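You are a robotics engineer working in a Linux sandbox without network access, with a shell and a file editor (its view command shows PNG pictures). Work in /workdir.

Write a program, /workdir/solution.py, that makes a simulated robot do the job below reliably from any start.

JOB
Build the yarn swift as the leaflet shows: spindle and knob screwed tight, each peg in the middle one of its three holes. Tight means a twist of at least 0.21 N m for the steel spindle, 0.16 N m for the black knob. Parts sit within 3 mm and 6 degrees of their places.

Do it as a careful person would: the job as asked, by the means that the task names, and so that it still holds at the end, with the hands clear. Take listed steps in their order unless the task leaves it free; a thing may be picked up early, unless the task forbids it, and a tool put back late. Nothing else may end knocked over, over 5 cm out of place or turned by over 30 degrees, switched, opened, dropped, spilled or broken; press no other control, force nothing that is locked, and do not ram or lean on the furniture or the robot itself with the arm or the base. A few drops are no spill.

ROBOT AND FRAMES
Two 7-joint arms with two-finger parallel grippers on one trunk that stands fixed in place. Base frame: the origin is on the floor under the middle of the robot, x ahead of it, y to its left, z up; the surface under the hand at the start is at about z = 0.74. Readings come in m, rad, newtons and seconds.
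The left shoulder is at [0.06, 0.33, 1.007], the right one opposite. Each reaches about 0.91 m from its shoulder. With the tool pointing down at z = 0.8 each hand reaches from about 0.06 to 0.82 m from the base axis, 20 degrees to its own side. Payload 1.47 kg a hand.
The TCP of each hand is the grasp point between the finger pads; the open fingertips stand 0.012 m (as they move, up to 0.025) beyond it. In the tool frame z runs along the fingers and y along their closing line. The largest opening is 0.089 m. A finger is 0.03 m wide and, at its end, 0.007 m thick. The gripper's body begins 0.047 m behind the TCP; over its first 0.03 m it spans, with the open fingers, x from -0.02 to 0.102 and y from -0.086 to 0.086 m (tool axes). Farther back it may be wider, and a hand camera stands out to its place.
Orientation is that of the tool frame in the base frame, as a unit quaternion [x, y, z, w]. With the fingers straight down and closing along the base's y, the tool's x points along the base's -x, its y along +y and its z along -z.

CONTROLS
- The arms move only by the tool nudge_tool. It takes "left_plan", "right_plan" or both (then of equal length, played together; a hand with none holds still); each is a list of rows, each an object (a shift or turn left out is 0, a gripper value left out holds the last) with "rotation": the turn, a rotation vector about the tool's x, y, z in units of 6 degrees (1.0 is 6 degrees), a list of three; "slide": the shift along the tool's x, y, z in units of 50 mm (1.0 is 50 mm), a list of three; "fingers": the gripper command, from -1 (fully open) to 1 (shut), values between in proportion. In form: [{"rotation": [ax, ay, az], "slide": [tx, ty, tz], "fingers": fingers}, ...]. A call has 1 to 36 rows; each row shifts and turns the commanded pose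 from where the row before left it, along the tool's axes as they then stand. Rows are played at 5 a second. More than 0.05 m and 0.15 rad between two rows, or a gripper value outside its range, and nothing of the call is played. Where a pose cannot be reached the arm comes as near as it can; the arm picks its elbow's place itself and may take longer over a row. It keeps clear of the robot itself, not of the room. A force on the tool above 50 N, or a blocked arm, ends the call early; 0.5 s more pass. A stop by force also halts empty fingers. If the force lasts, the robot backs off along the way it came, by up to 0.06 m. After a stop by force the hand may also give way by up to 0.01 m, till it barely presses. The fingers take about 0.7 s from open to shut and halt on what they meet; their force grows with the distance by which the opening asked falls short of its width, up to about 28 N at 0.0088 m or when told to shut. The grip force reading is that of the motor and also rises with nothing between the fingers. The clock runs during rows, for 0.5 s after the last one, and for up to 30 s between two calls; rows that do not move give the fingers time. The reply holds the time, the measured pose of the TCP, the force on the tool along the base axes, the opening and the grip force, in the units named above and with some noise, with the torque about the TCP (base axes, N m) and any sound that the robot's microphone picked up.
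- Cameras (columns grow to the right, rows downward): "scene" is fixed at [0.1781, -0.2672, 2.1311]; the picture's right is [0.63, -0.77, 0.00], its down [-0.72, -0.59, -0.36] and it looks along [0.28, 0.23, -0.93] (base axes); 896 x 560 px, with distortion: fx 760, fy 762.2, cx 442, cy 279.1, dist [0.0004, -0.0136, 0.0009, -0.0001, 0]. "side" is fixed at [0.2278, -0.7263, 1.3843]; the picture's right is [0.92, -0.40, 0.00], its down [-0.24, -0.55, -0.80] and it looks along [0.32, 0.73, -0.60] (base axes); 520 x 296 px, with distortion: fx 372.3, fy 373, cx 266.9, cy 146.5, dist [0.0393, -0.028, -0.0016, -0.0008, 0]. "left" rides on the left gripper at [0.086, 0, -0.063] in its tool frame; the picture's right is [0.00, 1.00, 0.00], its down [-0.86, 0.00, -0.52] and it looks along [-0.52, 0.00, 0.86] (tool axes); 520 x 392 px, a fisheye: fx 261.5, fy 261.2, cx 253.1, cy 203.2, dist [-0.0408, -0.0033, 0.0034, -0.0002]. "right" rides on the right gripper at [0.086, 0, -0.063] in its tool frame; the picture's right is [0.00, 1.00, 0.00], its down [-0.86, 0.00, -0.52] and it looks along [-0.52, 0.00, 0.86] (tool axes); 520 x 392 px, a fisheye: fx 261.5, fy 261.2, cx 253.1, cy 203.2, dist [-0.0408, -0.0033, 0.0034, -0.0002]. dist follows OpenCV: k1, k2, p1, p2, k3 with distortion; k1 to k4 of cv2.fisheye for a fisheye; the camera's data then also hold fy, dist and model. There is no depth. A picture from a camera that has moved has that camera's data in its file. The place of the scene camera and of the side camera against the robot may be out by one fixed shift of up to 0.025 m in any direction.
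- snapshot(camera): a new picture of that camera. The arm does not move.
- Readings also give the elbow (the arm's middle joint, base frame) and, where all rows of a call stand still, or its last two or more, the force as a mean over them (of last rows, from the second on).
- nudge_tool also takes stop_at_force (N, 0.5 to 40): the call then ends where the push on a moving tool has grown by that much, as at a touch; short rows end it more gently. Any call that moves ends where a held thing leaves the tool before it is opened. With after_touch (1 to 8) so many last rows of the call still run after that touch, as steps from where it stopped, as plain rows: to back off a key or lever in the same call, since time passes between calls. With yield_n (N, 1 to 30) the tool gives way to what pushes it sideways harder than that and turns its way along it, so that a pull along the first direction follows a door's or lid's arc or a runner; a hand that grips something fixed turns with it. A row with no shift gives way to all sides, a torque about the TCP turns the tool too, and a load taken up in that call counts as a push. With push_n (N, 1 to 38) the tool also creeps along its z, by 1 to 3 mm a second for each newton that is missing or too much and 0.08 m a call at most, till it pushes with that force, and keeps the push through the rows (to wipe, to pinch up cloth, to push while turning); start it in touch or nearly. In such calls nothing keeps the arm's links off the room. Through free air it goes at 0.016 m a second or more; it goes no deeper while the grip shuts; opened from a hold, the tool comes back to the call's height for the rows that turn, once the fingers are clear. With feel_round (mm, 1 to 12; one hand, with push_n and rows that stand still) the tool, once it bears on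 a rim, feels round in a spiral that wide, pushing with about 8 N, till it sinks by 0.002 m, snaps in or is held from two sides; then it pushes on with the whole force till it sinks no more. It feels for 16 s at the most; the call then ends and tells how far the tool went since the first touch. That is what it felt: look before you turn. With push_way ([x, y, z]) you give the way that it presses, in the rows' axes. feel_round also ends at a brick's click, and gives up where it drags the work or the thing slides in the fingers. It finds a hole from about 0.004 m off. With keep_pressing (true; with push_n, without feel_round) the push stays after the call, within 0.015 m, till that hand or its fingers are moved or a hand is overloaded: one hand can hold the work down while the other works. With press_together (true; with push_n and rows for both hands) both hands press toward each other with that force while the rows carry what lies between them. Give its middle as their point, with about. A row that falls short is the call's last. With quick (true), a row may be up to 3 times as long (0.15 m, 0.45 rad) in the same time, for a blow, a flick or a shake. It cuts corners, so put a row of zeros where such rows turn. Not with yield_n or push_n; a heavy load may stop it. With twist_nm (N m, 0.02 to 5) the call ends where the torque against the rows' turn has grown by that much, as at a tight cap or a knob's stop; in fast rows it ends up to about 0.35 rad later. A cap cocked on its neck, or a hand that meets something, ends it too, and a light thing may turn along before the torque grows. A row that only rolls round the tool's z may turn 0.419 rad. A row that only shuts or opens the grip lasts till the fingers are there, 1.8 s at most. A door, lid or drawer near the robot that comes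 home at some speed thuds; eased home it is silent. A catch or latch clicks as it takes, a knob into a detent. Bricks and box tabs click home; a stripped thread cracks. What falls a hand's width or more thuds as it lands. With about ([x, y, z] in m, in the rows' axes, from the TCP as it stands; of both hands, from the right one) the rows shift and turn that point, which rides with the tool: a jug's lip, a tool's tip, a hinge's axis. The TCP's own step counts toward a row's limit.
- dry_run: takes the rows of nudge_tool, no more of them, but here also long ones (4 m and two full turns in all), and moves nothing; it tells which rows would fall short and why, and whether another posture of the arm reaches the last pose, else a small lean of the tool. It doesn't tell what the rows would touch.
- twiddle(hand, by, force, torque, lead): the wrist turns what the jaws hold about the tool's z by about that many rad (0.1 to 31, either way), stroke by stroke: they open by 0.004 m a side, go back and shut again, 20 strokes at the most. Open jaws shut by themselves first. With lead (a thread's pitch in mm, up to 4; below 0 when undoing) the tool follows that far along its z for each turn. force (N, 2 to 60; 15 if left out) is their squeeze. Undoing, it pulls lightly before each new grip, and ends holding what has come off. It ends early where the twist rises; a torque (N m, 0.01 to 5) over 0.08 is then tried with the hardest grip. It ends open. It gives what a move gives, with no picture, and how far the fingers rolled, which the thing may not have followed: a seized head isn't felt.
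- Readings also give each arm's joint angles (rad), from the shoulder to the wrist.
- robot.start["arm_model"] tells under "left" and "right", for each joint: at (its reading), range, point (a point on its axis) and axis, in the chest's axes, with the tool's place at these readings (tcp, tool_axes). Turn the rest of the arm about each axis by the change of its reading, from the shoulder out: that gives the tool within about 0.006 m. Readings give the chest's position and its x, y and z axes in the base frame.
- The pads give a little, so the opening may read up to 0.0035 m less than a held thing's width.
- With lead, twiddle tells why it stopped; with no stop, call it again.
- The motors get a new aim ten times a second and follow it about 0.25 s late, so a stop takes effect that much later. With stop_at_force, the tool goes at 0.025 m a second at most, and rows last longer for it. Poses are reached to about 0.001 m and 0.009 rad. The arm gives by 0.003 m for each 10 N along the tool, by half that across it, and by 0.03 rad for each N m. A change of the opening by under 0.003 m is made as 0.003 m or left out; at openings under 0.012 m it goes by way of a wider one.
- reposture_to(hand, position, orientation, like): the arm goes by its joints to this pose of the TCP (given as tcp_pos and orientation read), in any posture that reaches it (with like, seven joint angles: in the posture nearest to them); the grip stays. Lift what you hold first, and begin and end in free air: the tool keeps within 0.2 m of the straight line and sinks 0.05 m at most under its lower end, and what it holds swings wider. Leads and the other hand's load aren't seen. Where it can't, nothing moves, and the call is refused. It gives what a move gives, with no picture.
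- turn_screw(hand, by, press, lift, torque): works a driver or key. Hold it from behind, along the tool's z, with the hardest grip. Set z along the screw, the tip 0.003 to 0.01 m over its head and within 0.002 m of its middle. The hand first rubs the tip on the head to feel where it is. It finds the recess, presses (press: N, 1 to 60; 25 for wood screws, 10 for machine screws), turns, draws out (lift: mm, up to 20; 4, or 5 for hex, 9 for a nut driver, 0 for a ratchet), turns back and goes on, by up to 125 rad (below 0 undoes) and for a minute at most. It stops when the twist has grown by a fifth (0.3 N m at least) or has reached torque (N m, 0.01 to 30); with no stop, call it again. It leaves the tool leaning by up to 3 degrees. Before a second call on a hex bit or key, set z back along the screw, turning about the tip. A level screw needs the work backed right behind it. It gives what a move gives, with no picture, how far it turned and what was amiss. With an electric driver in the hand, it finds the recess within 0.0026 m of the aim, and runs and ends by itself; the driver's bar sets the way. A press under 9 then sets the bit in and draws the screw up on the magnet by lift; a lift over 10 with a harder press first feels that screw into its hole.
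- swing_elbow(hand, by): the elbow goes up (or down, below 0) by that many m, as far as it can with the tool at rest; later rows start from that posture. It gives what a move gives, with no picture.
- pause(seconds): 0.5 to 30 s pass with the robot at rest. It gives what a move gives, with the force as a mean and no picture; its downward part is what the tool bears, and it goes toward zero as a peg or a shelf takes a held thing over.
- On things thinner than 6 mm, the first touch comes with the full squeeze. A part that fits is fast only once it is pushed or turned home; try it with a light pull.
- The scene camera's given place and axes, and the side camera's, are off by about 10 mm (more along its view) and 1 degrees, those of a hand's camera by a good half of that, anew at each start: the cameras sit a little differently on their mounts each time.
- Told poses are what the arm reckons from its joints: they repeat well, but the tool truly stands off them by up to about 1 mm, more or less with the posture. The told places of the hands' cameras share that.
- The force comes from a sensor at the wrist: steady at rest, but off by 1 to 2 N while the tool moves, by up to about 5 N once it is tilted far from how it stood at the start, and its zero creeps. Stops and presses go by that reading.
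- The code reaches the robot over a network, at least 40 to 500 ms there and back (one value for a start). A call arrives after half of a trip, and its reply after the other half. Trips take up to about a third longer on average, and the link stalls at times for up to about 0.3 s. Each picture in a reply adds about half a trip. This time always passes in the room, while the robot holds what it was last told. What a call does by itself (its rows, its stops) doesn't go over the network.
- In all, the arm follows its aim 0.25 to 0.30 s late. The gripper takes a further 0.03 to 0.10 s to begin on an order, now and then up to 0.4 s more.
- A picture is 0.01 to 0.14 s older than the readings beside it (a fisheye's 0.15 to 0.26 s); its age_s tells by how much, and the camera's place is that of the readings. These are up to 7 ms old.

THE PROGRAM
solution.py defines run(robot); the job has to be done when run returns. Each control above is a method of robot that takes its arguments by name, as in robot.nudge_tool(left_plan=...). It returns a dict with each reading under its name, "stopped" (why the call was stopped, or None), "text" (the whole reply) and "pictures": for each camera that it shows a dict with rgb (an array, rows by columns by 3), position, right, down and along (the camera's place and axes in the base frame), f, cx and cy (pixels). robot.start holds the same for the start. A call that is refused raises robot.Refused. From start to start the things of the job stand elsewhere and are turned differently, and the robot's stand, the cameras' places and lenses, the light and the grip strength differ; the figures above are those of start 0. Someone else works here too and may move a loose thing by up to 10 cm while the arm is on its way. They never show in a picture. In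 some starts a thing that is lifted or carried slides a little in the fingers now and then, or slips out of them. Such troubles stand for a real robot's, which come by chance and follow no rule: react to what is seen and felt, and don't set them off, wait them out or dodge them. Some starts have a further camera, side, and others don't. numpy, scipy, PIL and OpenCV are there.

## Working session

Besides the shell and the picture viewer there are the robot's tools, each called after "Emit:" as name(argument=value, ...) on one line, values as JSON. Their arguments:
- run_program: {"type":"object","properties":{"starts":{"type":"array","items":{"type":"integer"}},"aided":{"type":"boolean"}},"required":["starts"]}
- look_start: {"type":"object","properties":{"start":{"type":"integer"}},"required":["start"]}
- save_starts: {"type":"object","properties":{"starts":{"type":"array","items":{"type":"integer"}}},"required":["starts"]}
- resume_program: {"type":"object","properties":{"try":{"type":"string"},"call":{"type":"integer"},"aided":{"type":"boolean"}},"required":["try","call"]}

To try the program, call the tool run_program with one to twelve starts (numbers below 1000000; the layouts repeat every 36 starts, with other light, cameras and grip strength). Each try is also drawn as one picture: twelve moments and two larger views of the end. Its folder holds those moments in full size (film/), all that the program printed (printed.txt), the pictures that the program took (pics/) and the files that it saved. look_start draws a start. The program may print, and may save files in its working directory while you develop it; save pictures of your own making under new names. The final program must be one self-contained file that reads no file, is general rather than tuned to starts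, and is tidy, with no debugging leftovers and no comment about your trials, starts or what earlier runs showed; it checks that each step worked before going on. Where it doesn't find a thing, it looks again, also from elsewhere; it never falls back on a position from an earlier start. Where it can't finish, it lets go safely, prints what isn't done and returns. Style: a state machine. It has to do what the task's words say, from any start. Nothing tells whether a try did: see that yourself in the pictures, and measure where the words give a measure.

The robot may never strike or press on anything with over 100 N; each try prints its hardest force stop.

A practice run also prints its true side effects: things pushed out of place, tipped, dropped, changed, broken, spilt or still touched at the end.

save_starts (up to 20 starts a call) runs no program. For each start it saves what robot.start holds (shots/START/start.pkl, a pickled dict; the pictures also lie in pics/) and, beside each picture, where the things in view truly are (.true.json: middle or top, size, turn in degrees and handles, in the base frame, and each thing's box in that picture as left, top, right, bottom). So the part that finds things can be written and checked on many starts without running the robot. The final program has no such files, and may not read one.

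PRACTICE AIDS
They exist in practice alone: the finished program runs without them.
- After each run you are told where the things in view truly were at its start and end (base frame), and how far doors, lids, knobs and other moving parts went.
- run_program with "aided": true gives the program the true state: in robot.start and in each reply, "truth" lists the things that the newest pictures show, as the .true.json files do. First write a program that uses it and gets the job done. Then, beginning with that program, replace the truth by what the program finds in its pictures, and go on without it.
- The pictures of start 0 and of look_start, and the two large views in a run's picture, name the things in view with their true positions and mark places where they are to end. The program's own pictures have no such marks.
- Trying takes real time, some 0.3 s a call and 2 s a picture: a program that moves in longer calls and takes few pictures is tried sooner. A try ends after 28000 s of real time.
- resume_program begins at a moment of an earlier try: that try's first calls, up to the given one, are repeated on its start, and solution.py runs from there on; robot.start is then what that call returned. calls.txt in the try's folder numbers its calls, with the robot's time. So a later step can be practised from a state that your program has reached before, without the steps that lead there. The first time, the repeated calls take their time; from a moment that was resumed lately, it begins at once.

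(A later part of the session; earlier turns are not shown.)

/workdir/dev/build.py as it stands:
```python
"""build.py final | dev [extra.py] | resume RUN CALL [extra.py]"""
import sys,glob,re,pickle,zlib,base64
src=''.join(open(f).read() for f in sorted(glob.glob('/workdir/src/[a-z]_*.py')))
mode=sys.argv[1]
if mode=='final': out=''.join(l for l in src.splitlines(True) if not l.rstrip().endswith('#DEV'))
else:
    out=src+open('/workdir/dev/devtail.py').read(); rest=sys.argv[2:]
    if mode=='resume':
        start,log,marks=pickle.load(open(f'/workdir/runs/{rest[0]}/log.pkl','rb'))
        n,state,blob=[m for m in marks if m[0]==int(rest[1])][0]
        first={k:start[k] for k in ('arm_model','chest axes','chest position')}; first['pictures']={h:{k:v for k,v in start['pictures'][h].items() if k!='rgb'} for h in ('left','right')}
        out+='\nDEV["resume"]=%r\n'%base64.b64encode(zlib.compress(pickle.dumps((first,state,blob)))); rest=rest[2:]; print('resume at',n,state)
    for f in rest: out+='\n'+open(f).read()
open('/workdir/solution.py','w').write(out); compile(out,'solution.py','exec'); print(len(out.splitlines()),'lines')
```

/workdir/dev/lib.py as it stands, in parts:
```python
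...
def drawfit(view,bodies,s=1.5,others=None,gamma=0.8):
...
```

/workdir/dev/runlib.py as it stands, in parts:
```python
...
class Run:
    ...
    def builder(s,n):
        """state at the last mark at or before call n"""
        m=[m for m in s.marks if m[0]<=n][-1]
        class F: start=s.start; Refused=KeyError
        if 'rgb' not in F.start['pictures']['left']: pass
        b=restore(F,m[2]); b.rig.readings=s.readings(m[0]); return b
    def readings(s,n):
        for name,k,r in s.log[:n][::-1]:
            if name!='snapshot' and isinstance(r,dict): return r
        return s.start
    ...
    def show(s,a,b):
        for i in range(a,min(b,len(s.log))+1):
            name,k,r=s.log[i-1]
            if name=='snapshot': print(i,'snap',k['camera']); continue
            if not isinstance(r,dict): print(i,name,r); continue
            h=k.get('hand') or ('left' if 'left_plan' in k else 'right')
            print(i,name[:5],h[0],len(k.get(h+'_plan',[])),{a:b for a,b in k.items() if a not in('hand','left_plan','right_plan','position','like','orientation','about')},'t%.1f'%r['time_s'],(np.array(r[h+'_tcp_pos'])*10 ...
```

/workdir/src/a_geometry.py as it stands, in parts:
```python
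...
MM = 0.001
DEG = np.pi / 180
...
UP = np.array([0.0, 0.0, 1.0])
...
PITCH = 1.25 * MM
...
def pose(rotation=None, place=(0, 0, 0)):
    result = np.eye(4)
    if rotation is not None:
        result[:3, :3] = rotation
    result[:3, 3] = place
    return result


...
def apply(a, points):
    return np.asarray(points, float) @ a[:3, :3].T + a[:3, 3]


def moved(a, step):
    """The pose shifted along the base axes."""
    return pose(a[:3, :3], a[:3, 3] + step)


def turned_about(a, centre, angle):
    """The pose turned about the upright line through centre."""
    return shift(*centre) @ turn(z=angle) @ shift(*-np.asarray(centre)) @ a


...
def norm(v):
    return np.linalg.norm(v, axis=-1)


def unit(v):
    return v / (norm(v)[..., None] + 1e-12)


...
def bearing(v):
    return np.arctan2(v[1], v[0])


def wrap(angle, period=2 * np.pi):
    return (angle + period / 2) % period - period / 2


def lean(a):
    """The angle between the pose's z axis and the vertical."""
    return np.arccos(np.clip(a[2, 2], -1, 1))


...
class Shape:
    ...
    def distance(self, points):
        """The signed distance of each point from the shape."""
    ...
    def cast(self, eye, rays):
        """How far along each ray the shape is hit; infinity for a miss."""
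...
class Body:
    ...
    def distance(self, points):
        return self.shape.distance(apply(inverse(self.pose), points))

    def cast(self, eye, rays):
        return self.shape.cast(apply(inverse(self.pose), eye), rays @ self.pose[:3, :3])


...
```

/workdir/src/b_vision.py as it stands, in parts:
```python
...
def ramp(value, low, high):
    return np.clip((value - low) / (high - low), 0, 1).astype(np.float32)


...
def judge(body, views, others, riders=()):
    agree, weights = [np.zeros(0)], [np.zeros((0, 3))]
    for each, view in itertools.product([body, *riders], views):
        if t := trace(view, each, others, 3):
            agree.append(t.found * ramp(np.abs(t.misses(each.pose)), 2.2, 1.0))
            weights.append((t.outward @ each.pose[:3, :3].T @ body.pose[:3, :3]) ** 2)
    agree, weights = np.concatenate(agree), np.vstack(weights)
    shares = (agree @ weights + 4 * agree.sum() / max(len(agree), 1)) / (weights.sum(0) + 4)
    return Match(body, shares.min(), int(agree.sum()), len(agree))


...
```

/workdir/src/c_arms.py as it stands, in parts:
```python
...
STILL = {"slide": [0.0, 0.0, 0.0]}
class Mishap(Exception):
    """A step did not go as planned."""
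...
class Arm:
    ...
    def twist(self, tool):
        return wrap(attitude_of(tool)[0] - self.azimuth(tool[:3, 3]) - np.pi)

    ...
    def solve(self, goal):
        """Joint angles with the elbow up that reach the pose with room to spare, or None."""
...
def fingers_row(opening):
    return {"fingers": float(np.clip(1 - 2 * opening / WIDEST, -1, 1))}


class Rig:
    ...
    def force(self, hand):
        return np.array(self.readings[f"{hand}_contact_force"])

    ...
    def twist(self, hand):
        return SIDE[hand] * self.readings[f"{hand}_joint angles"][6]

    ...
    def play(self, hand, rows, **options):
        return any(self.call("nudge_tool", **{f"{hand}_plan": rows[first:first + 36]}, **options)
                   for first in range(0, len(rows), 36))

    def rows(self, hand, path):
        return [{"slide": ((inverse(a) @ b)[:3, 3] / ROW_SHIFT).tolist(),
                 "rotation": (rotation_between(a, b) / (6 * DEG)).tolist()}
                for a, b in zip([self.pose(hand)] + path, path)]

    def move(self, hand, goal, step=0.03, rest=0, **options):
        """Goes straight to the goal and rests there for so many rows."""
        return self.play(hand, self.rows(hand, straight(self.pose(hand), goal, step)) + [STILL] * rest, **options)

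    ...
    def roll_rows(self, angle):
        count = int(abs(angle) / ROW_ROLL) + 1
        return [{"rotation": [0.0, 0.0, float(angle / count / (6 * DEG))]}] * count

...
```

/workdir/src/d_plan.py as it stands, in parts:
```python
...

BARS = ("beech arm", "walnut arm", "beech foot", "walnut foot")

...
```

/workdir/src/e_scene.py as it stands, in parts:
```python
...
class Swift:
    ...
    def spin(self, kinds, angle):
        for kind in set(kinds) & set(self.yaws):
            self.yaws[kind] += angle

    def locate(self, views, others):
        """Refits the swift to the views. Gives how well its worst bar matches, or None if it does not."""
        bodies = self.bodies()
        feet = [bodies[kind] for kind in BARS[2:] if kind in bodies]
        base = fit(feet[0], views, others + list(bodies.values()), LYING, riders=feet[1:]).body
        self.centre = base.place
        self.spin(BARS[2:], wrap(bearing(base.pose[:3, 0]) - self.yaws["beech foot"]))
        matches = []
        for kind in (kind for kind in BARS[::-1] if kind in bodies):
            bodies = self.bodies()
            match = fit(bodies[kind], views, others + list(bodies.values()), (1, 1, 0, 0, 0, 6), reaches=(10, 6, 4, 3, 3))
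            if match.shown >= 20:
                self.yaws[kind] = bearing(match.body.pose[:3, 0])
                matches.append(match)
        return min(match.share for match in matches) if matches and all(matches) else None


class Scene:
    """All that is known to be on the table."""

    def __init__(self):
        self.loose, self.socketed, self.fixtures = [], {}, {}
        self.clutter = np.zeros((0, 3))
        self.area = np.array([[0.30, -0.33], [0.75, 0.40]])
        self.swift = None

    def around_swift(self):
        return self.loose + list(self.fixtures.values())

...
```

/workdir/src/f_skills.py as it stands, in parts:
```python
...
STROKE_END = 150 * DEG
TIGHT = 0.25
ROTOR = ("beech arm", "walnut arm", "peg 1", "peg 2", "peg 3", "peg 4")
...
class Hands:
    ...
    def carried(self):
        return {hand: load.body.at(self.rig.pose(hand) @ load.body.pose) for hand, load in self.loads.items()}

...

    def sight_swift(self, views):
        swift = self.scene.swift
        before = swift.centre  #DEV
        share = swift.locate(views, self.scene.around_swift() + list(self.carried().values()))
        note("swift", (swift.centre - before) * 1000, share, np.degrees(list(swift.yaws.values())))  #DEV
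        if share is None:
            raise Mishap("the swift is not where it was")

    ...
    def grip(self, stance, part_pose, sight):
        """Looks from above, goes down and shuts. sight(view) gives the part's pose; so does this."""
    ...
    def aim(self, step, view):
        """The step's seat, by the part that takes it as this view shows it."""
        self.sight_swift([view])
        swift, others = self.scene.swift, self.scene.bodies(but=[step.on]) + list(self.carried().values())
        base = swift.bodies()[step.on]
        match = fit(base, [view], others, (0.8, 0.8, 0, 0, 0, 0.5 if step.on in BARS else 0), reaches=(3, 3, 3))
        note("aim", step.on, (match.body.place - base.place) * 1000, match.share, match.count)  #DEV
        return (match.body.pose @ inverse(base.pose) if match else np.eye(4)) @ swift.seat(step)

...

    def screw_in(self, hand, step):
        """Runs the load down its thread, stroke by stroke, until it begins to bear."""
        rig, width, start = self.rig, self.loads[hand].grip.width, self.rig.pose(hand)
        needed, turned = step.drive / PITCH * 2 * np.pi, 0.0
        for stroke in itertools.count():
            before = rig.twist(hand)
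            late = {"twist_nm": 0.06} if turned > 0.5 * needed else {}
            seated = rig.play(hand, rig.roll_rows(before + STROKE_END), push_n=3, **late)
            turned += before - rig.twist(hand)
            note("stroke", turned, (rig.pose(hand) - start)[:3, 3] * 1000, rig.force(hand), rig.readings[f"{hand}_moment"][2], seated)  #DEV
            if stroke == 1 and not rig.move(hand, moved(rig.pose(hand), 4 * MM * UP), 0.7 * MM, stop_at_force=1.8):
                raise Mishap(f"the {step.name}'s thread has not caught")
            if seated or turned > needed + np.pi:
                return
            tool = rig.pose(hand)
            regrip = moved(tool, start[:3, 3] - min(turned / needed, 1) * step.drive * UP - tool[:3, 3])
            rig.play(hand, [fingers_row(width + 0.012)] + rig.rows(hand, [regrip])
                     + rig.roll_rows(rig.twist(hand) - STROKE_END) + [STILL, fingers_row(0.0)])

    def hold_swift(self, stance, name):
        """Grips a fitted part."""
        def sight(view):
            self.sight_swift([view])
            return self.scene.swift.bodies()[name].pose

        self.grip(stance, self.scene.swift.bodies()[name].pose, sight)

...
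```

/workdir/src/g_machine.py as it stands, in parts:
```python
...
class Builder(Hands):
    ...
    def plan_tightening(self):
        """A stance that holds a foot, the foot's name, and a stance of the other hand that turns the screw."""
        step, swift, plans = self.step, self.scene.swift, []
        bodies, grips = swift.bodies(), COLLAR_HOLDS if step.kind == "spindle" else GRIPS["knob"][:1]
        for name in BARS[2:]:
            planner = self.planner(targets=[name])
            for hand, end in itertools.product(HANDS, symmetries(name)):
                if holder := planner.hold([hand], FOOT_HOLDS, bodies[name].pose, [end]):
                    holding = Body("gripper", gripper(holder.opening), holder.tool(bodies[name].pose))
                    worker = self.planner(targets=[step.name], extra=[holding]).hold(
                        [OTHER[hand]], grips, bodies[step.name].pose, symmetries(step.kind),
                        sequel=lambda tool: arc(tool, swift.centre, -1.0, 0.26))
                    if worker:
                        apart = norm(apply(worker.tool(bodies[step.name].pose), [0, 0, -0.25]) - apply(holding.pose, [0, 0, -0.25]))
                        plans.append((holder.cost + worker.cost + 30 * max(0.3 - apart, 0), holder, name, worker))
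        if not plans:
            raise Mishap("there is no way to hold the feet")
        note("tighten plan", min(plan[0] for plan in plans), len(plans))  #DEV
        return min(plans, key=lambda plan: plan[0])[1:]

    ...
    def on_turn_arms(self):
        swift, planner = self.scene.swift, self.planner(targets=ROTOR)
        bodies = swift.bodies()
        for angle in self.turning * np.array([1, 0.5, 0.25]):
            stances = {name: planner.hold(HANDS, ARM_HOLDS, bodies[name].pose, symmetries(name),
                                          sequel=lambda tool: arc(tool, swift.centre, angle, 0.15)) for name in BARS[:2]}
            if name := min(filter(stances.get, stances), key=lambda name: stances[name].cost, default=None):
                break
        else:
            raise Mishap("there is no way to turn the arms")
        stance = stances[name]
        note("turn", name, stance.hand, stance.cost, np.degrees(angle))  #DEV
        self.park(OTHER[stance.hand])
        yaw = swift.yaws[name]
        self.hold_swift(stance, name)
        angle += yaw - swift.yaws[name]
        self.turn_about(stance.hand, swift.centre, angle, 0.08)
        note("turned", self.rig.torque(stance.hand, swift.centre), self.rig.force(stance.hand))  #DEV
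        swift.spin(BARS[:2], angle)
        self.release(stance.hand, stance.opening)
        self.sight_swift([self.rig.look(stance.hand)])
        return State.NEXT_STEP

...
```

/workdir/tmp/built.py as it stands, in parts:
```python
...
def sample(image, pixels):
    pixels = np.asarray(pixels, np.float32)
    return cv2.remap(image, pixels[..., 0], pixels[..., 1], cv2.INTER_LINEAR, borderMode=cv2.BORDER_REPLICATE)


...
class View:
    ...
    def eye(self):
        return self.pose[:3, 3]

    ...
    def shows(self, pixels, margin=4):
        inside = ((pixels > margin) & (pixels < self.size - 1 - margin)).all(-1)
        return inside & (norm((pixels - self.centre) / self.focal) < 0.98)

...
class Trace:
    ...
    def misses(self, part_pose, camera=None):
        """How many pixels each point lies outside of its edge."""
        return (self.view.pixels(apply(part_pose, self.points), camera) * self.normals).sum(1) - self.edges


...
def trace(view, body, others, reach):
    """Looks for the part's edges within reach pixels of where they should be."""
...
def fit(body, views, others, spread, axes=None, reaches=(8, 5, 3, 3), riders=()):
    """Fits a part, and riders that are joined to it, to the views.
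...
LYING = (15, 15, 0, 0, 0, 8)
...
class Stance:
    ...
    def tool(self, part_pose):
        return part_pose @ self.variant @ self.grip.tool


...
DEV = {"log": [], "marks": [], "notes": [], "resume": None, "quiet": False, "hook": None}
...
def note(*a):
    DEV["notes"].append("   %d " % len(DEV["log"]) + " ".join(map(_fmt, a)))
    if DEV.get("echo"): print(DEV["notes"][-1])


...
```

```bash
cd /workdir && python3 - <<'EOF'
import sys; sys.path.insert(0,'/workdir/dev')
from runlib import *
R=Run('017_start0'); R.show(1,20)
for i in range(8,20):
    r=R.log[i-1][2]; t=tool(r,'right'); print(i,np.degrees(np.pi-lean(t)).round(2),r['right_joint angles'])
EOF
ls runs/017_start0/film; cat dev/expC.py
```

```text
1 pause r 0 {'seconds': 0.5} t195.0 [420.8 -32.4 879.4] F [1.0, -0.7, 1.2] M [-0.14, 0.12, 0.1] w8.1 
2 nudge r 22 {} t200.1 [491.7  31.1 891.6] F [0.2, 0.1, -0.4] M [-0.01, 0.05, -0.01] w8.1 
3 snap right
4 nudge r 1 {} t201.3 [491.5  31.4 884.6] F [0.5, 0.4, -0.7] M [-0.06, 0.08, -0.01] w8.1 
5 nudge r 3 {} t202.6 [491.   31.  871.3] F [0.4, 0.1, -0.6] M [-0.02, 0.06, 0.0] w8.1 
6 nudge r 3 {} t203.9 [491.7  31.7 872. ] F [0.5, 0.1, -0.6] M [-0.01, 0.08, -0.01] w8.1 
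7 nudge r 3 {} t205.2 [491.7  31.5 871.5] F [0.3, 0.3, -0.6] M [-0.04, 0.05, 0.0] w8.1 
8 nudge r 18 {'stop_at_force': 3.0} t209.1 [491.6  31.  852.3] F [0.3, 0.1, 0.7] M [-0.03, 0.02, -0.01] w8.1 stopped in row 17 (right hand): the force on the tool changed by as much as was asked; the commanded pose now lies on the row's line, as far along as the tool got
9 nudge r 12 {'push_n': 3} t212.4 [491.7  31.1 851.4] F [-1.2, 0.3, 2.9] M [-0.07, -0.05, -0.02] w7.5 
10 nudge r 17 {} t218.0 [491.   30.2 849.8] F [0.5, 0.7, 0.6] M [-0.04, 0.07, 0.0] w8.1 
11 nudge r 13 {'push_n': 3} t221.5 [491.1  30.6 848.6] F [0.1, 0.6, 2.8] M [0.01, -0.1, -0.01] w8.1 
12 nudge r 6 {'stop_at_force': 1.8} t223.5 [490.8  30.  848.7] F [0.7, 0.4, 0.6] M [-0.03, -0.03, 0.0] w8.1 stopped in row 6 (right hand): the force on the tool changed by as much as was asked; the commanded pose now lies on the row's line, as far along as the tool got
13 nudge r 17 {} t228.3 [491.7  30.9 850.4] F [0.7, -0.3, 0.5] M [-0.1, 0.08, -0.01] w7.5 
14 nudge r 13 {'push_n': 3} t231.9 [492.8  31.  849.2] F [1.7, 0.4, 4.0] M [-0.01, -0.1, 0.03] w7.5 
15 nudge r 17 {} t236.7 [490.6  31.5 848. ] F [-0.2, -0.2, 0.6] M [-0.11, 0.04, -0.01] w8.1 
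16 nudge r 13 {'push_n': 3} t240.2 [490.5  31.6 846.9] F [0.3, 0.1, 0.7] M [-0.02, 0.02, -0.02] w8.1 
17 nudge r 17 {} t245.2 [491.4  30.7 848.1] F [0.2, 1.5, 0.8] M [-0.04, 0.1, 0.0] w8.1 
18 nudge r 12 {'push_n': 3, 'twist_nm': 0.06} t246.3 [491.7  30.1 848.1] F [0.5, -0.1, 1.5] M [-0.08, 0.06, -0.03] w8.1 stopped in row 3 (right hand): the torque grew by the amount asked; the commanded pose is now the measured one
19 nudge r 8 {} t248.8 [492.3  30.5 908.4] F [0.4, 0.4, 0.5] M [-0.06, 0.06, -0.01] w30.0 
20 snap right
8 0.7 [0.454, 0.45, 0.274, 1.799, -0.134, 0.918, -2.018]
9 0.67 [1.063, 0.473, -0.424, 1.799, 0.25, 0.927, 2.368]
10 1.02 [0.318, 0.473, 0.426, 1.803, -0.22, 0.922, -2.316]
11 0.62 [0.997, 0.461, -0.344, 1.808, 0.206, 0.911, 2.342]
12 0.58 [0.997, 0.457, -0.344, 1.815, 0.202, 0.904, 2.344]
13 0.77 [0.265, 0.489, 0.49, 1.798, -0.265, 0.93, -2.314]
14 0.58 [0.951, 0.454, -0.295, 1.808, 0.178, 0.902, 2.335]
15 0.47 [0.229, 0.503, 0.538, 1.799, -0.304, 0.93, -2.307]
16 0.83 [0.923, 0.456, -0.258, 1.806, 0.159, 0.906, 2.321]
17 1.13 [0.171, 0.52, 0.6, 1.794, -0.333, 0.942, -2.302]
18 0.81 [0.225, 0.503, 0.536, 1.798, -0.295, 0.93, -1.955]
19 0.81 [0.204, 0.422, 0.571, 1.728, -0.241, 1.07, -1.99]
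00_191s.png
01_191s.png
02_201s.png
03_201s.png
04_212s.png
05_212s.png
06_228s.png
07_228s.png
08_245s.png
09_245s.png
10_249s.png
11_249s.png
def lookpose(c,head,tilt):
    R=Rdown(head,-tilt); return np.array(c)-R@[0.086,0,-0.063],R
def run(robot):
    x=X(robot); x.call=lambda name,show=False,_c=x.call,**k:_c(name,show,**k)
    try:
        for h,sg in (('left',1),('right',-1)): x.jump(h,[0.40,0.42*sg,1.06],Rdown(180))
        for h,sg in (('right',-1),('left',1)):
            for c,head,tilt in (((0.68,0.30,1.11),180,22),((0.55,0.14,1.07),-90,15),((0.55,0.06,1.07),90,15),((0.50,0.22,1.05),25,10)):
                p,R=lookpose(np.array(c)*[1,sg,1],head*sg,tilt)
                if x.jump(h,p,R): x.shot(h,'survey')
            T=[t for e in x.log for t in e[4] if 'centre' in t]
            for n in (('wooden spacer','black knob','brass bearing ring') if h=='right' else ('steel spindle','peg block')):
                t=[t for t in T if t['name']==n]
                if not t: continue
                g=np.array(t[0]['centre']); az=np.degrees(np.arctan2(g[1]-0.33*sg,g[0]-0.06))
                if g[0]>0.72: p,R=lookpose(np.r_[g[:2],0.99]-0.08*U(az),az+20*sg,-5)
                else: p,R=lookpose(np.r_[g[:2],0.99]+0.03*U(az),az+180,10)
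                x.go(h,np.r_[x.pose(h)[0][:2],1.0])
                if x.jump(h,p,R): x.shot(h,n)
            x.go(h,np.r_[x.pose(h)[0][:2],1.0]); x.jump(h,[0.40,0.42*sg,1.06],Rdown(180))
        x.shot('scene','scene')
    finally:
        pickle.dump({k:v for k,v in robot.start.items() if k!='pictures'},open('start.pkl','wb')); x.save()
```

View /workdir/runs/017_start0/film.png

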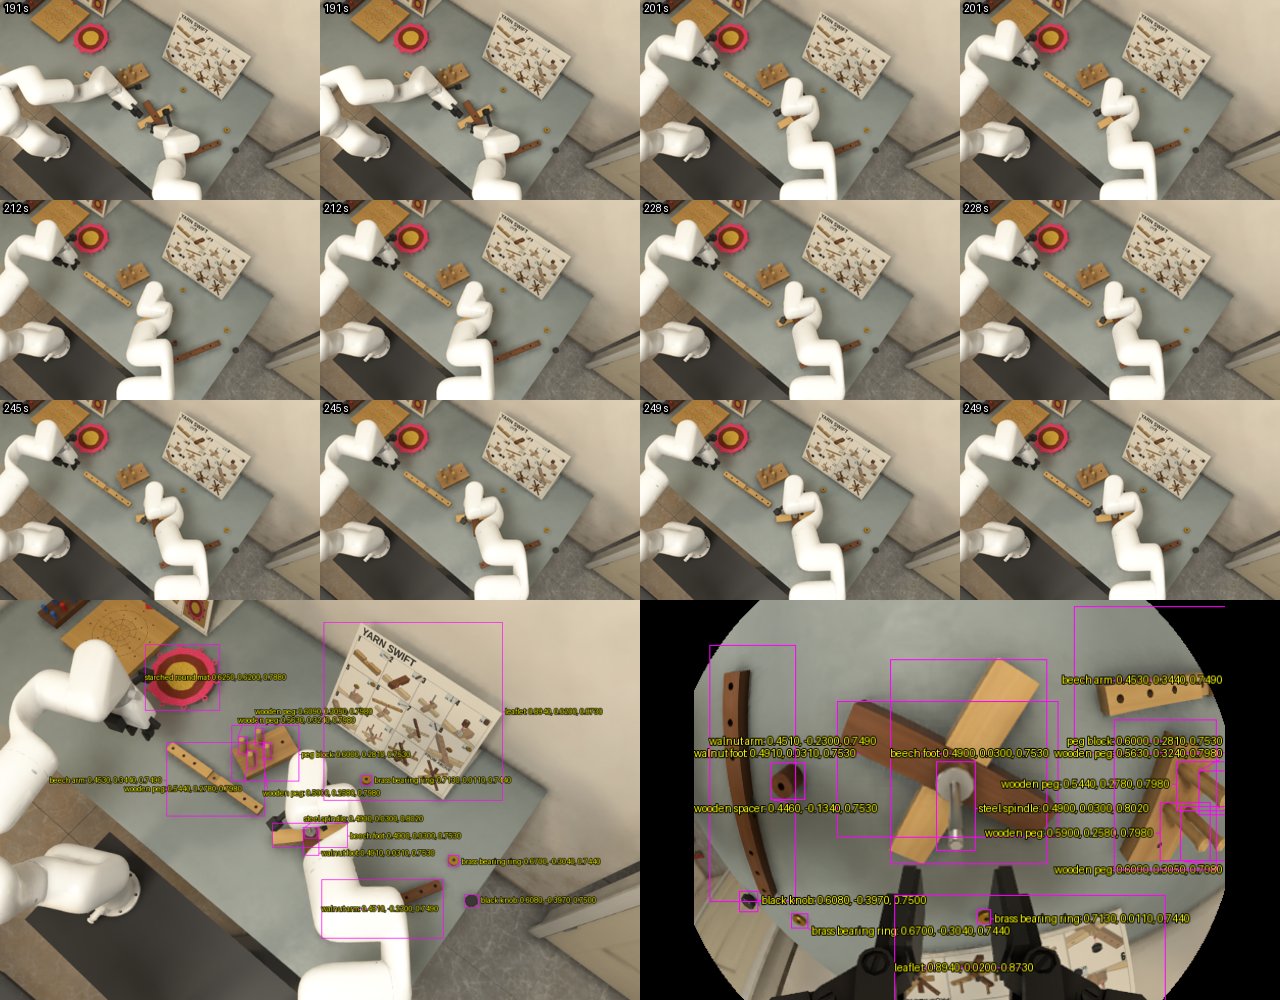

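```bash
cd /workdir && python3 - <<'EOF'
p='src/f_skills.py'; s=open(p).read()
a=s.index('    def screw_in(self'); b=s.index('    def hold_swift')
s=s[:a]+'''    def screw_in(self, hand, step):
        """Runs the load down its thread, stroke by stroke, until it bears."""
        rig, width, start = self.rig, self.loads[hand].grip.width, self.rig.pose(hand)
        needed, turned = step.drive / PITCH * 2 * np.pi + 1.0, 0.0
        for stroke in itertools.count():
            angle = min(rig.arms[hand].twist(rig.pose(hand)) + STROKE_END, needed - turned)
            seated = rig.play(hand, rig.roll_rows(angle), push_n=3, twist_nm=SNUG)
            turned += angle
            note("stroke", turned, (rig.pose(hand) - start)[:3, 3] * 1000, rig.force(hand), rig.readings[f"{hand}_moment"][2], seated)  #DEV
            if stroke == 1 and not rig.move(hand, moved(rig.pose(hand), 4 * MM * UP), 0.7 * MM, stop_at_force=1.8):
                raise Mishap(f"the {step.name}'s thread has not caught")
            if seated or turned > needed - 0.5:
                return
            tool = rig.pose(hand)
            regrip = moved(tool, start[:3, 3] - turned / needed * step.drive * UP - tool[:3, 3])
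            rig.play(hand, [fingers_row(width + 0.012)] + rig.rows(hand, [regrip])
                     + rig.roll_rows(rig.arms[hand].twist(tool) - STROKE_END) + [STILL, fingers_row(0.0)])

'''+s[b:]
s=s.replace('''TIGHT = 0.25''','''SNUG, TIGHT = 0.13, 0.25''',1)
s=s.replace('''    def sight_swift(self, views):
        swift = self.scene.swift
        before = swift.centre  #DEV
        share = swift.locate(views, self.scene.around_swift() + list(self.carried().values()))
''','''    def sight_swift(self, views, spun=False):
        swift = self.scene.swift
        before = swift.centre  #DEV
        share = swift.locate(views, self.scene.around_swift() + list(self.carried().values()), spun)
''')
open(p,'w').write(s)
p='src/e_scene.py'; s=open(p).read()
a=s.index('    def locate(self'); b=s.index('class Scene')
s=s[:a]+'''    def likeliest_spin(self, kinds, views, covers):
        """The turn of these bars at which the views show most of their wood, leaving out what covers hide."""
        angles, bodies = np.arange(-90, 90, 2) * DEG, self.bodies()
        merit = -np.abs(angles)
        for body, view in itertools.product([bodies[kind] for kind in kinds if kind in bodies], views):
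            skin = body.skin()
            top = skin[skin[:, 2] > skin[:, 2].max() - MM][::2]
            points = np.array([apply(turned_about(np.eye(4), self.centre, angle), top) for angle in angles])
            pixels = view.pixels(points)
            wood = sample(view.materials[body.shape.material] * view.open, pixels) * view.shows(pixels)
            for cover in covers:
                wood *= np.isinf(cover.cast(view.eye, unit(points - view.eye).reshape(-1, 3))).reshape(wood.shape)
            merit += wood.sum(1)
        return angles[merit.argmax()]

    def locate(self, views, others, spun=False):
        """Refits the swift to the views. Gives how well its worst bar matches, or None if it does not."""
        before = self.centre, dict(self.yaws)
        if spun:
            self.spin(ARMS, self.likeliest_spin(ARMS, views, []))
            self.spin(FEET, self.likeliest_spin(FEET, views, [body for body in self.bodies().values() if body.kind in ARMS]))
        bodies = self.bodies()
        feet = [bodies[kind] for kind in FEET if kind in bodies]
        base = fit(feet[0], views, others + list(bodies.values()), LYING, riders=feet[1:]).body
        self.centre = base.place
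        self.spin(FEET, wrap(bearing(base.pose[:3, 0]) - self.yaws["beech foot"]))
        matches = []
        for kind in (kind for kind in BARS[::-1] if kind in bodies):
            bodies = self.bodies()
            match = fit(bodies[kind], views, others + list(bodies.values()), (1, 1, 0, 0, 0, 6), reaches=(10, 6, 4, 3, 3))
            if match.shown >= 20:
                self.yaws[kind] = bearing(match.body.pose[:3, 0])
                matches.append(match)
        if matches and all(matches):
            return min(match.share for match in matches)
        self.centre, self.yaws = before
        return None


'''+s[b:]
open(p,'w').write(s)
p='src/d_plan.py'; s=open(p).read()
s=s.replace('''BARS = ("beech arm", "walnut arm", "beech foot", "walnut foot")''','''ARMS, FEET = ("beech arm", "walnut arm"), ("beech foot", "walnut foot")
BARS = ARMS + FEET''')
open(p,'w').write(s)
p='src/g_machine.py'; s=open(p).read()
s=s.replace('BARS[2:]','FEET').replace('BARS[:2]','ARMS')
s=s.replace('''        self.sight_swift([view])
        body = swift''','''        self.sight_swift([view], spun=self.step.drive > 0)
        body = swift''')
open(p,'w').write(s)
EOF
python3 dev/build.py resume 015_start0 86
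```

```text
resume at 86 MOUNT
2102 lines
```

Emit:
resume_program(try="015_start0", call=86, aided=true)

```text
start 0: the program ran to its end; ended at 276 s after 25 calls; force stops 0; side effects: none; picture: runs/018_start0/film.png
truly, at the start (base frame, m): beech foot middle [0.536, 0.083, 0.753], turned 84.0 degrees; walnut foot middle [0.576, -0.118, 0.753], turned -43.0 degrees; beech arm middle [0.453, 0.344, 0.749], turned 92.0 degrees; walnut arm middle [0.359, 0.085, 0.749], turned -82.0 degrees; wooden spacer middle [0.446, -0.134, 0.753], turned 60.0 degrees; brass bearing ring middle [0.67, -0.304, 0.744], turned -159.0 degrees; brass bearing ring middle [0.713, 0.011, 0.744], turned -55.0 degrees; wooden peg middle [0.563, 0.324, 0.798], turned 67.0 degrees; wooden peg middle [0.544, 0.278, 0.798], turned 67.0 degrees; wooden peg middle [0.609, 0.305, 0.798], turned 67.0 degrees; wooden peg middle [0.59, 0.258, 0.798], turned 67.0 degrees; steel spindle middle [0.765, 0.212, 0.751], turned -73.0 degrees; black knob middle [0.608, -0.397, 0.75], turned 164.0 degrees; peg block middle [0.6, 0.281, 0.753], turned -113.0 degrees
truly, at the end (base frame, m): beech foot middle [0.492, 0.032, 0.753], turned 110.0 degrees; walnut foot middle [0.492, 0.032, 0.753], turned 22.0 degrees; beech arm middle [0.453, 0.344, 0.749], turned 92.0 degrees; walnut arm middle [0.451, -0.23, 0.749], turned 150.0 degrees; wooden spacer middle [0.446, -0.134, 0.753], turned 60.0 degrees; brass bearing ring middle [0.67, -0.304, 0.744], turned -159.0 degrees; brass bearing ring middle [0.713, 0.011, 0.744], turned -55.0 degrees; wooden peg middle [0.563, 0.324, 0.798], turned 67.0 degrees; wooden peg middle [0.544, 0.278, 0.798], turned 67.0 degrees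; wooden peg middle [0.609, 0.305, 0.798], turned 67.0 degrees; wooden peg middle [0.59, 0.258, 0.798], turned 67.0 degrees; steel spindle middle [0.492, 0.032, 0.799], turned -60.0 degrees; black knob middle [0.608, -0.397, 0.75], turned 164.0 degrees; peg block middle [0.6, 0.281, 0.753], turned -113.0 degrees; leaflet middle [0.894, 0.02, 0.873], turned -91.0 degrees; starched round mat middle [0.625, 0.62, 0.788], turned -79.0 degrees
spindle: the swift is not where it was
Not done
calls 25 real 119
```

```bash
cd /workdir && cat runs/018_start0/notes.txt
```

```text
1 t=195 MOUNT spindle
   3 load [-0.88 0.01 0.14] [-0.06 -0.87 -0.00] 0.90 50
   3 swift [-0.23 -0.30 -0.00] 0.86 [160.4 -109.4]
   3 aim walnut foot [-0.00 0.26 -0.00] 0.86 110
   7 gap -0.38 [0.60 0.30 0.50]
   8 stroke 4.72 [0.0 0.0 -0.60] [0.20 0.70 0.40] 0.03 False
   10 stroke 9.96 [-0.20 0.60 -2.7] [-0.40 0.50 3.5] 0.01 False
   13 stroke 15.20 [0.80 0.50 -2.9] [1.4 0.40 2.8] 0.00 False
   15 stroke 20.44 [-0.20 0.60 -5.8] [-0.10 0.50 3.1] 0.02 False
   17 stroke 25.68 [0.0 -0.80 -5.4] [0.80 1.0 0.60] 0.01 False
   19 stroke 30.91 [-0.40 0.30 -7.3] [1.1 1.2 2.7] 0.00 False
   21 stroke 36.15 [0.30 0.30 -6.8] [0.10 -0.20 3.4] 0.05 False
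22 t=271 CHECK spindle
   23 swift [0.72 0.87 -0.00] 0.76 [110.4 -158.5]
   23 check [0.22 0.28 -1.9] 0.90 62 68
23 t=271 TIGHTEN spindle
   23 tighten plan 5.31 3
   25 swift [0.0 0.0 0.0] None [110.4 -158.5]
25 t=276 RECOVER spindle
25 t=276 GIVE_UP spindle
```

```bash
cd /workdir && cat >> dev/runlib.py <<'EOF'
def sheet(R,ns,bodies=None,s=1.3,out='tmp/a.png',cols=2):
    ims=[]
    for n in ns:
        v=R.view(n); b=R.builder(n); bs=bodies or b.scene.bodies(); im=drawfit(v,bs,s); cv2.putText(im,'%d %s'%(n,v.hand),(5,20),0,0.6,(0,255,255),2); ims.append(im)
    while len(ims)%cols: ims.append(ims[0]*0)
    cv2.imwrite(out,np.vstack([np.hstack(ims[i:i+cols]) for i in range(0,len(ims),cols)]))
EOF
python3 - <<'EOF'
import sys; sys.path.insert(0,'/workdir/dev')
from runlib import *
R=Run('018_start0'); sheet(R,[23,25])
b=R.builder(25); v=R.view(25); B=b.scene.swift.bodies()
for k in FEET:
    m=fit(B[k],[v],b.scene.bodies(but=[k]),(1,1,0,0,0,6),reaches=(10,6,4,3,3)); print(k,m.share,m.count,m.shown)
EOF
```

```text
beech foot 0.995021127884568 63 64
walnut foot 0.4894105731935488 67 90
```

View /workdir/tmp/a.png

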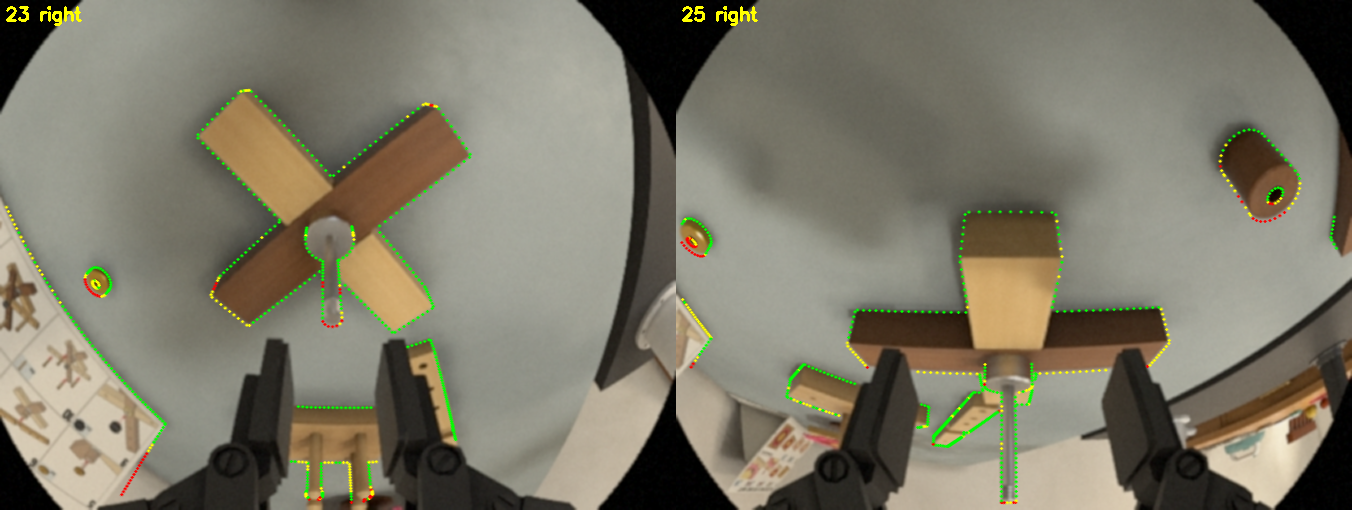

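```bash
cd /workdir && cat > tmp/a.py <<'EOF'
import sys; sys.path.insert(0,'/workdir/dev')
from runlib import *
R=Run('015_start0'); R2=Run('018_start0')
rows=[]
def collect(body,vs,others):
    m=fit(body,vs,others,LYING); body=m.body
    for v in vs:
        t=trace(v,body,others,4)
        if t is None: continue
        d=norm(apply(body.pose,t.points)-v.eye); mm=t.misses(body.pose)*d/v.focal[0]*1000
        o=np.sort(np.abs(t.outward),1)
        rim=(body.shape.distance(t.points)<0.0005)&(np.abs(t.points[:,1])<0.006)&(np.abs(t.points[:,0])<body.shape.corners[:,0].max()-0.003)
        for a,b,c,f,r,z in zip(mm,o[:,1],d,t.found,rim,t.outward[:,2]):
            if f and not r: rows.append((a,b,c,z))
b=R.builder(30); vs=[R.view(n,b.rig.mounts) for n in range(1,31) if R.log[n-1][0]=='snapshot']
for body in b.scene.loose:
    if body.kind in BARS: collect(body,vs,[x for x in b.scene.bodies() if x is not body])
def rep(rows):
    A=np.array(rows)
    for zs in (-1,1):
        print([ (lo,np.round(np.median(A[k,0]),2),k.sum()) for lo in np.arange(0,0.7,0.15).round(2) for k in [(A[:,1]>=lo)&(A[:,1]<lo+0.15)&(A[:,3]*zs>0)] if k.sum()])
rep(rows); rows.clear()
for n,k in ((32,'walnut arm'),(43,'beech foot'),(55,'walnut foot')):
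    b=R.builder(n); body=[x for x in b.scene.loose if x.kind==k][0]; collect(body,[R.view(n)],[x for x in b.scene.bodies() if x is not body])
b=R2.builder(25)
for k in FEET: collect(b.scene.swift.bodies()[k],[R2.view(23),R2.view(25)],b.scene.bodies(but=[k]))
rep(rows)
v=R2.view(25); cv2.imwrite('tmp/a.png',cv2.resize(np.uint8(v.rgb[200:320,110:400,::-1]),None,fx=4.5,fy=4.5,interpolation=cv2.INTER_CUBIC))
EOF
python3 tmp/a.py
```

```text
[(np.float64(0.0), np.float64(0.2), np.int64(433)), (np.float64(0.15), np.float64(0.64), np.int64(236)), (np.float64(0.3), np.float64(0.74), np.int64(255)), (np.float64(0.45), np.float64(0.81), np.int64(356)), (np.float64(0.6), np.float64(1.92), np.int64(89))]
[(np.float64(0.0), np.float64(-0.55), np.int64(220)), (np.float64(0.15), np.float64(-0.06), np.int64(357)), (np.float64(0.3), np.float64(0.1), np.int64(214)), (np.float64(0.45), np.float64(0.7), np.int64(480)), (np.float64(0.6), np.float64(0.89), np.int64(203))]
[(np.float64(0.15), np.float64(0.23), np.int64(67)), (np.float64(0.45), np.float64(0.16), np.int64(33)), (np.float64(0.6), np.float64(0.08), np.int64(9))]
[(np.float64(0.0), np.float64(0.1), np.int64(191)), (np.float64(0.15), np.float64(0.22), np.int64(127)), (np.float64(0.3), np.float64(0.51), np.int64(88)), (np.float64(0.45), np.float64(0.94), np.int64(7)), (np.float64(0.6), np.float64(0.97), np.int64(54))]
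```

View /workdir/tmp/a.png

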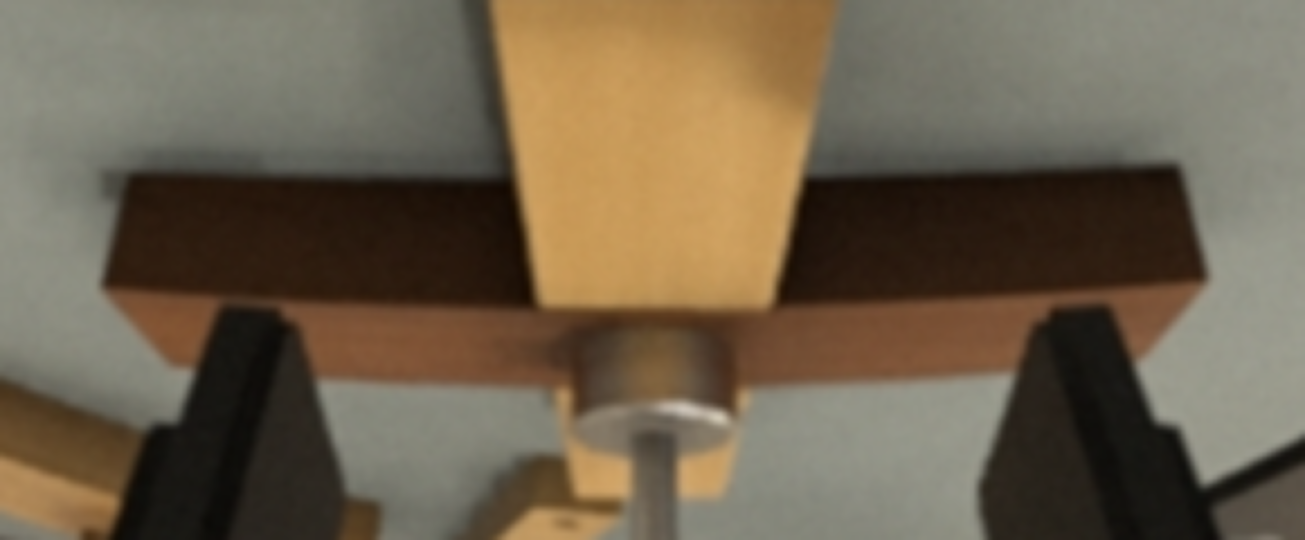

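```bash
cd /workdir && cat > tmp/a.py <<'EOF'
import sys; sys.path.insert(0,'/workdir/dev')
from runlib import *
R=Run('015_start0'); R2=Run('018_start0')
print([(t['name'],t['size'],t.get('foot_top_z')) for t in R2.log[22][2]['truth'] if 'size' in t])
b=R2.builder(25); vs=[R2.view(23),R2.view(25)]
def lin(body,vs,others):
    body=fit(body,vs,others,LYING).body; A=[];y=[]
    for v in vs:
        t=trace(v,body,others,4); d=norm(apply(body.pose,t.points)-v.eye); k=v.focal[0]/d/1000
        m=t.misses(body.pose); P=t.points*1000; o=t.outward; e=np.abs(P).max(0)
        ok=t.found&((np.abs(P[:,1])>8)|(np.abs(P[:,0])>e[0]-2))
        cols=[o[:,0],o[:,1],(o[:,1]*P[:,0]-o[:,0]*P[:,1])/100,o[:,0]*np.sign(P[:,0])*(np.abs(P[:,0])>e[0]-.1),o[:,1]*np.sign(P[:,1])*(np.abs(P[:,1])>e[1]-.1),o[:,2]*(P[:,2]>1),o[:,2]*(P[:,2]<1)]
        A.append(np.c_[np.array(cols).T*k[:,None],np.ones(len(m))][ok]); y.append(m[ok])
    A=np.vstack(A); y=np.concatenate(y); w=np.ones(len(y))
    for _ in range(8):
        x=np.linalg.solve((A.T*w)@A+0.05*np.eye(8),-(A.T*w)@y); r=y+A@x; w=1/(1+(r/0.6)**2)
    print(body.kind,'dx dy dyaw dhalfL dhalfW dtop dbottom bias',x.round(2),'rms',np.median(np.abs(r)).round(2),len(y))
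for k in FEET: lin(b.scene.swift.bodies()[k],vs,b.scene.bodies(but=[k]))
b=R.builder(30); S=[R.view(n,b.rig.mounts) for n in range(1,31) if R.log[n-1][0]=='snapshot']
for body in b.scene.loose:
    if body.kind in BARS:
        o=[x for x in b.scene.bodies() if x is not body]; lin(body,[v for v in S if trace(v,body,o,4)],o)
EOF
python3 tmp/a.py
```

```text
[('beech foot', [0.2, 0.038, 0.026], [0.74, 0.766]), ('walnut foot', [0.2, 0.038, 0.026], [0.74, 0.766]), ('beech arm', [0.33, 0.028, 0.018], [0.74, 0.758]), ('walnut arm', [0.33, 0.028, 0.018], [0.74, 0.758]), ('wooden spacer', [0.028, 0.028, 0.026], [0.74, 0.766]), ('brass bearing ring', [0.027, 0.027, 0.008], [0.74, 0.748]), ('brass bearing ring', [0.027, 0.027, 0.008], [0.74, 0.748]), ('wooden peg', [0.017, 0.017, 0.094], [0.751, 0.845]), ('wooden peg', [0.017, 0.017, 0.094], [0.751, 0.845]), ('wooden peg', [0.017, 0.017, 0.094], [0.751, 0.845]), ('wooden peg', [0.017, 0.017, 0.094], [0.751, 0.845]), ('steel spindle', [0.03, 0.03, 0.108], [0.746, 0.853]), ('black knob', [0.03, 0.029, 0.02], [0.74, 0.76]), ('peg block', [0.095, 0.165, 0.026], [0.74, 0.766]), ('starched round mat', [0.215, 0.226, 0.004], [0.786, 0.79]), ('leaflet', [0.42, 0.193, 0.265], [0.74, 1.005])]
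beech foot dx dy dyaw dhalfL dhalfW dtop dbottom bias [ 0.34 -0.12 -0.17 -0.39 -0.11 -1.2  -0.55  0.26] rms 0.27 159
walnut foot dx dy dyaw dhalfL dhalfW dtop dbottom bias [ 0.04 -0.49  0.   -0.69 -0.58 -1.53 -0.26  0.2 ] rms 0.17 188
beech arm dx dy dyaw dhalfL dhalfW dtop dbottom bias [ 0.4  -0.26  0.07  0.52  0.42  0.25  1.3  -0.21] rms 0.23 696
walnut arm dx dy dyaw dhalfL dhalfW dtop dbottom bias [-0.15 -0.75 -0.11 -0.01  0.29  0.92  1.46 -0.75] rms 0.19 756
beech foot dx dy dyaw dhalfL dhalfW dtop dbottom bias [ 0.15 -0.16 -0.06 -0.02  0.64  0.51  2.49 -0.21] rms 0.28 899
walnut foot dx dy dyaw dhalfL dhalfW dtop dbottom bias [ 0.57 -0.06 -0.01 -0.6   0.28  1.02  0.45 -0.77] rms 0.28 868
```

```bash
cd /workdir && python3 - <<'EOF'
p='src/b_vision.py'; s=open(p).read()
s=s.replace('''        if t := trace(view, each, others, 3):
            agree.append(t.found * ramp(np.abs(t.misses(each.pose)), 2.2, 1.0))
''','''        slack = np.clip(0.9 * MM * view.focal[0] / norm(each.middle - view.eye), 1.0, 1.7)
        if t := trace(view, each, others, round(3 * slack)):
            agree.append(t.found * ramp(np.abs(t.misses(each.pose)) / slack, 2.2, 1.0))
''')
open(p,'w').write(s)
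p='dev/build.py'; s=open(p).read()
s=s.replace("n,state,blob=[m for m in marks if m[0]==int(rest[1])][0]","n,state,blob=[m for m in marks if m[0]==int(rest[1])][0]")
s=s.replace("print('resume at',n,state)","calls=open(f'/workdir/runs/{sys.argv[2]}/calls.txt').read().splitlines(); print('resume at',n,state,'-> call',n+len(calls)-len(log))")
open(p,'w').write(s)
EOF
tail -3 runs/018_start0/calls.txt; python3 dev/build.py resume 018_start0 23
```

```text
109 271.4 s snapshot
110 275.9 s nudge_tool
111 276.1 s snapshot
resume at 23 NEXT_STEP -> call 109
2103 lines
```

Emit:
resume_program(try="018_start0", call=109, aided=true)

```text
start 0: the program ran to its end; ended at 373 s after 42 calls; force stops 0; side effects: sw ring1 is still touched; picture: runs/019_start0/film.png
truly, at the start (base frame, m): beech foot middle [0.536, 0.083, 0.753], turned 84.0 degrees; walnut foot middle [0.576, -0.118, 0.753], turned -43.0 degrees; beech arm middle [0.453, 0.344, 0.749], turned 92.0 degrees; walnut arm middle [0.359, 0.085, 0.749], turned -82.0 degrees; wooden spacer middle [0.446, -0.134, 0.753], turned 60.0 degrees; brass bearing ring middle [0.67, -0.304, 0.744], turned -159.0 degrees; brass bearing ring middle [0.713, 0.011, 0.744], turned -55.0 degrees; wooden peg middle [0.563, 0.324, 0.798], turned 67.0 degrees; wooden peg middle [0.544, 0.278, 0.798], turned 67.0 degrees; wooden peg middle [0.609, 0.305, 0.798], turned 67.0 degrees; wooden peg middle [0.59, 0.258, 0.798], turned 67.0 degrees; steel spindle middle [0.765, 0.212, 0.751], turned -73.0 degrees; black knob middle [0.608, -0.397, 0.75], turned 164.0 degrees; peg block middle [0.6, 0.281, 0.753], turned -113.0 degrees
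truly, at the end (base frame, m): beech foot middle [0.494, 0.033, 0.753], turned 110.0 degrees; walnut foot middle [0.494, 0.033, 0.753], turned 21.0 degrees; beech arm middle [0.453, 0.344, 0.749], turned 92.0 degrees; walnut arm middle [0.451, -0.23, 0.749], turned 150.0 degrees; wooden spacer middle [0.494, 0.033, 0.795], turned 14.0 degrees; brass bearing ring middle [0.67, -0.304, 0.744], turned -159.0 degrees; brass bearing ring middle [0.494, 0.032, 0.882], turned -63.0 degrees; wooden peg middle [0.563, 0.324, 0.798], turned 67.0 degrees; wooden peg middle [0.544, 0.278, 0.798], turned 67.0 degrees; wooden peg middle [0.609, 0.305, 0.798], turned 67.0 degrees; wooden peg middle [0.59, 0.258, 0.798], turned 67.0 degrees; steel spindle middle [0.494, 0.033, 0.799], turned -66.0 degrees; black knob middle [0.608, -0.397, 0.75], turned 164.0 degrees; peg block middle [0.6, 0.281, 0.753], turned -113.0 degrees; leaflet middle [0.894, 0.02, 0.873], turned -91.0 degrees
lower ring: the ring is askew in the fingers
Not done
calls 42 real 144
```

```bash
cd /workdir && cat runs/019_start0/notes.txt
```

```text
1 t=273 TIGHTEN spindle
   1 tighten plan 5.31 3
   3 swift [0.38 0.32 -0.00] 0.78 [110.3 -158.8]
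   5 grip 38.10 27.60 [1.7 0.0 0.80]
   7 swift [1.5 1.1 0.00] 0.97 [110.8 -158.3]
   10 grip 28.80 27.60 [-0.60 0.40 0.70]
   11 torque True 0.02 0.00 [1.0 -0.20 0.30] stopped in row 4 (left hand): the torque grew by the amount asked; the commanded pose is now the measured one
   12 more 0.29 -0.14
15 t=308 FETCH spacer
   15 plan right right 1.00 0.00 2.13 57.00
   17 sight spacer [0.11 0.50 -0.00] 0.97 63
   19 grip 26.70 27.40 [0.50 0.30 0.50]
20 t=323 MOUNT spacer
   22 slid? 0.99 34 1.00 38
   22 load [-1.9 -0.26 2.1] [-0.30 2.2 0.01] 0.99 34
   22 swift [-1.2 -0.56 -0.00] 0.94 [110.0 -158.8]
   22 aim spindle [-0.19 0.03 0.00] 0.81 62
   27 gap 68.52 [0.70 0.20 0.50]
   29 gap 68.92 [0.50 0.60 0.80]
   31 gap -1.88 [0.30 0.10 0.90]
32 t=346 CHECK spacer
   33 swift [0.93 0.58 -0.00] 0.93 [110.1 -158.8]
   33 check [-0.33 0.45 -1.4] 1.00 8 8
33 t=346 FETCH lower ring
   33 plan left left 2.16 2.08 2.01 56.50
   36 sight ring [-0.08 -0.36 -0.00] 0.96 54
   39 grip 24.90 27.80 [-0.80 0.70 2.3]
40 t=369 MOUNT lower ring
   42 slid? 0.44 19 0.46 21
   42 load [-0.25 -0.08 0.93] [0.08 1.3 -0.00] 0.44 19
42 t=372 RECOVER lower ring
42 t=372 GIVE_UP lower ring
```

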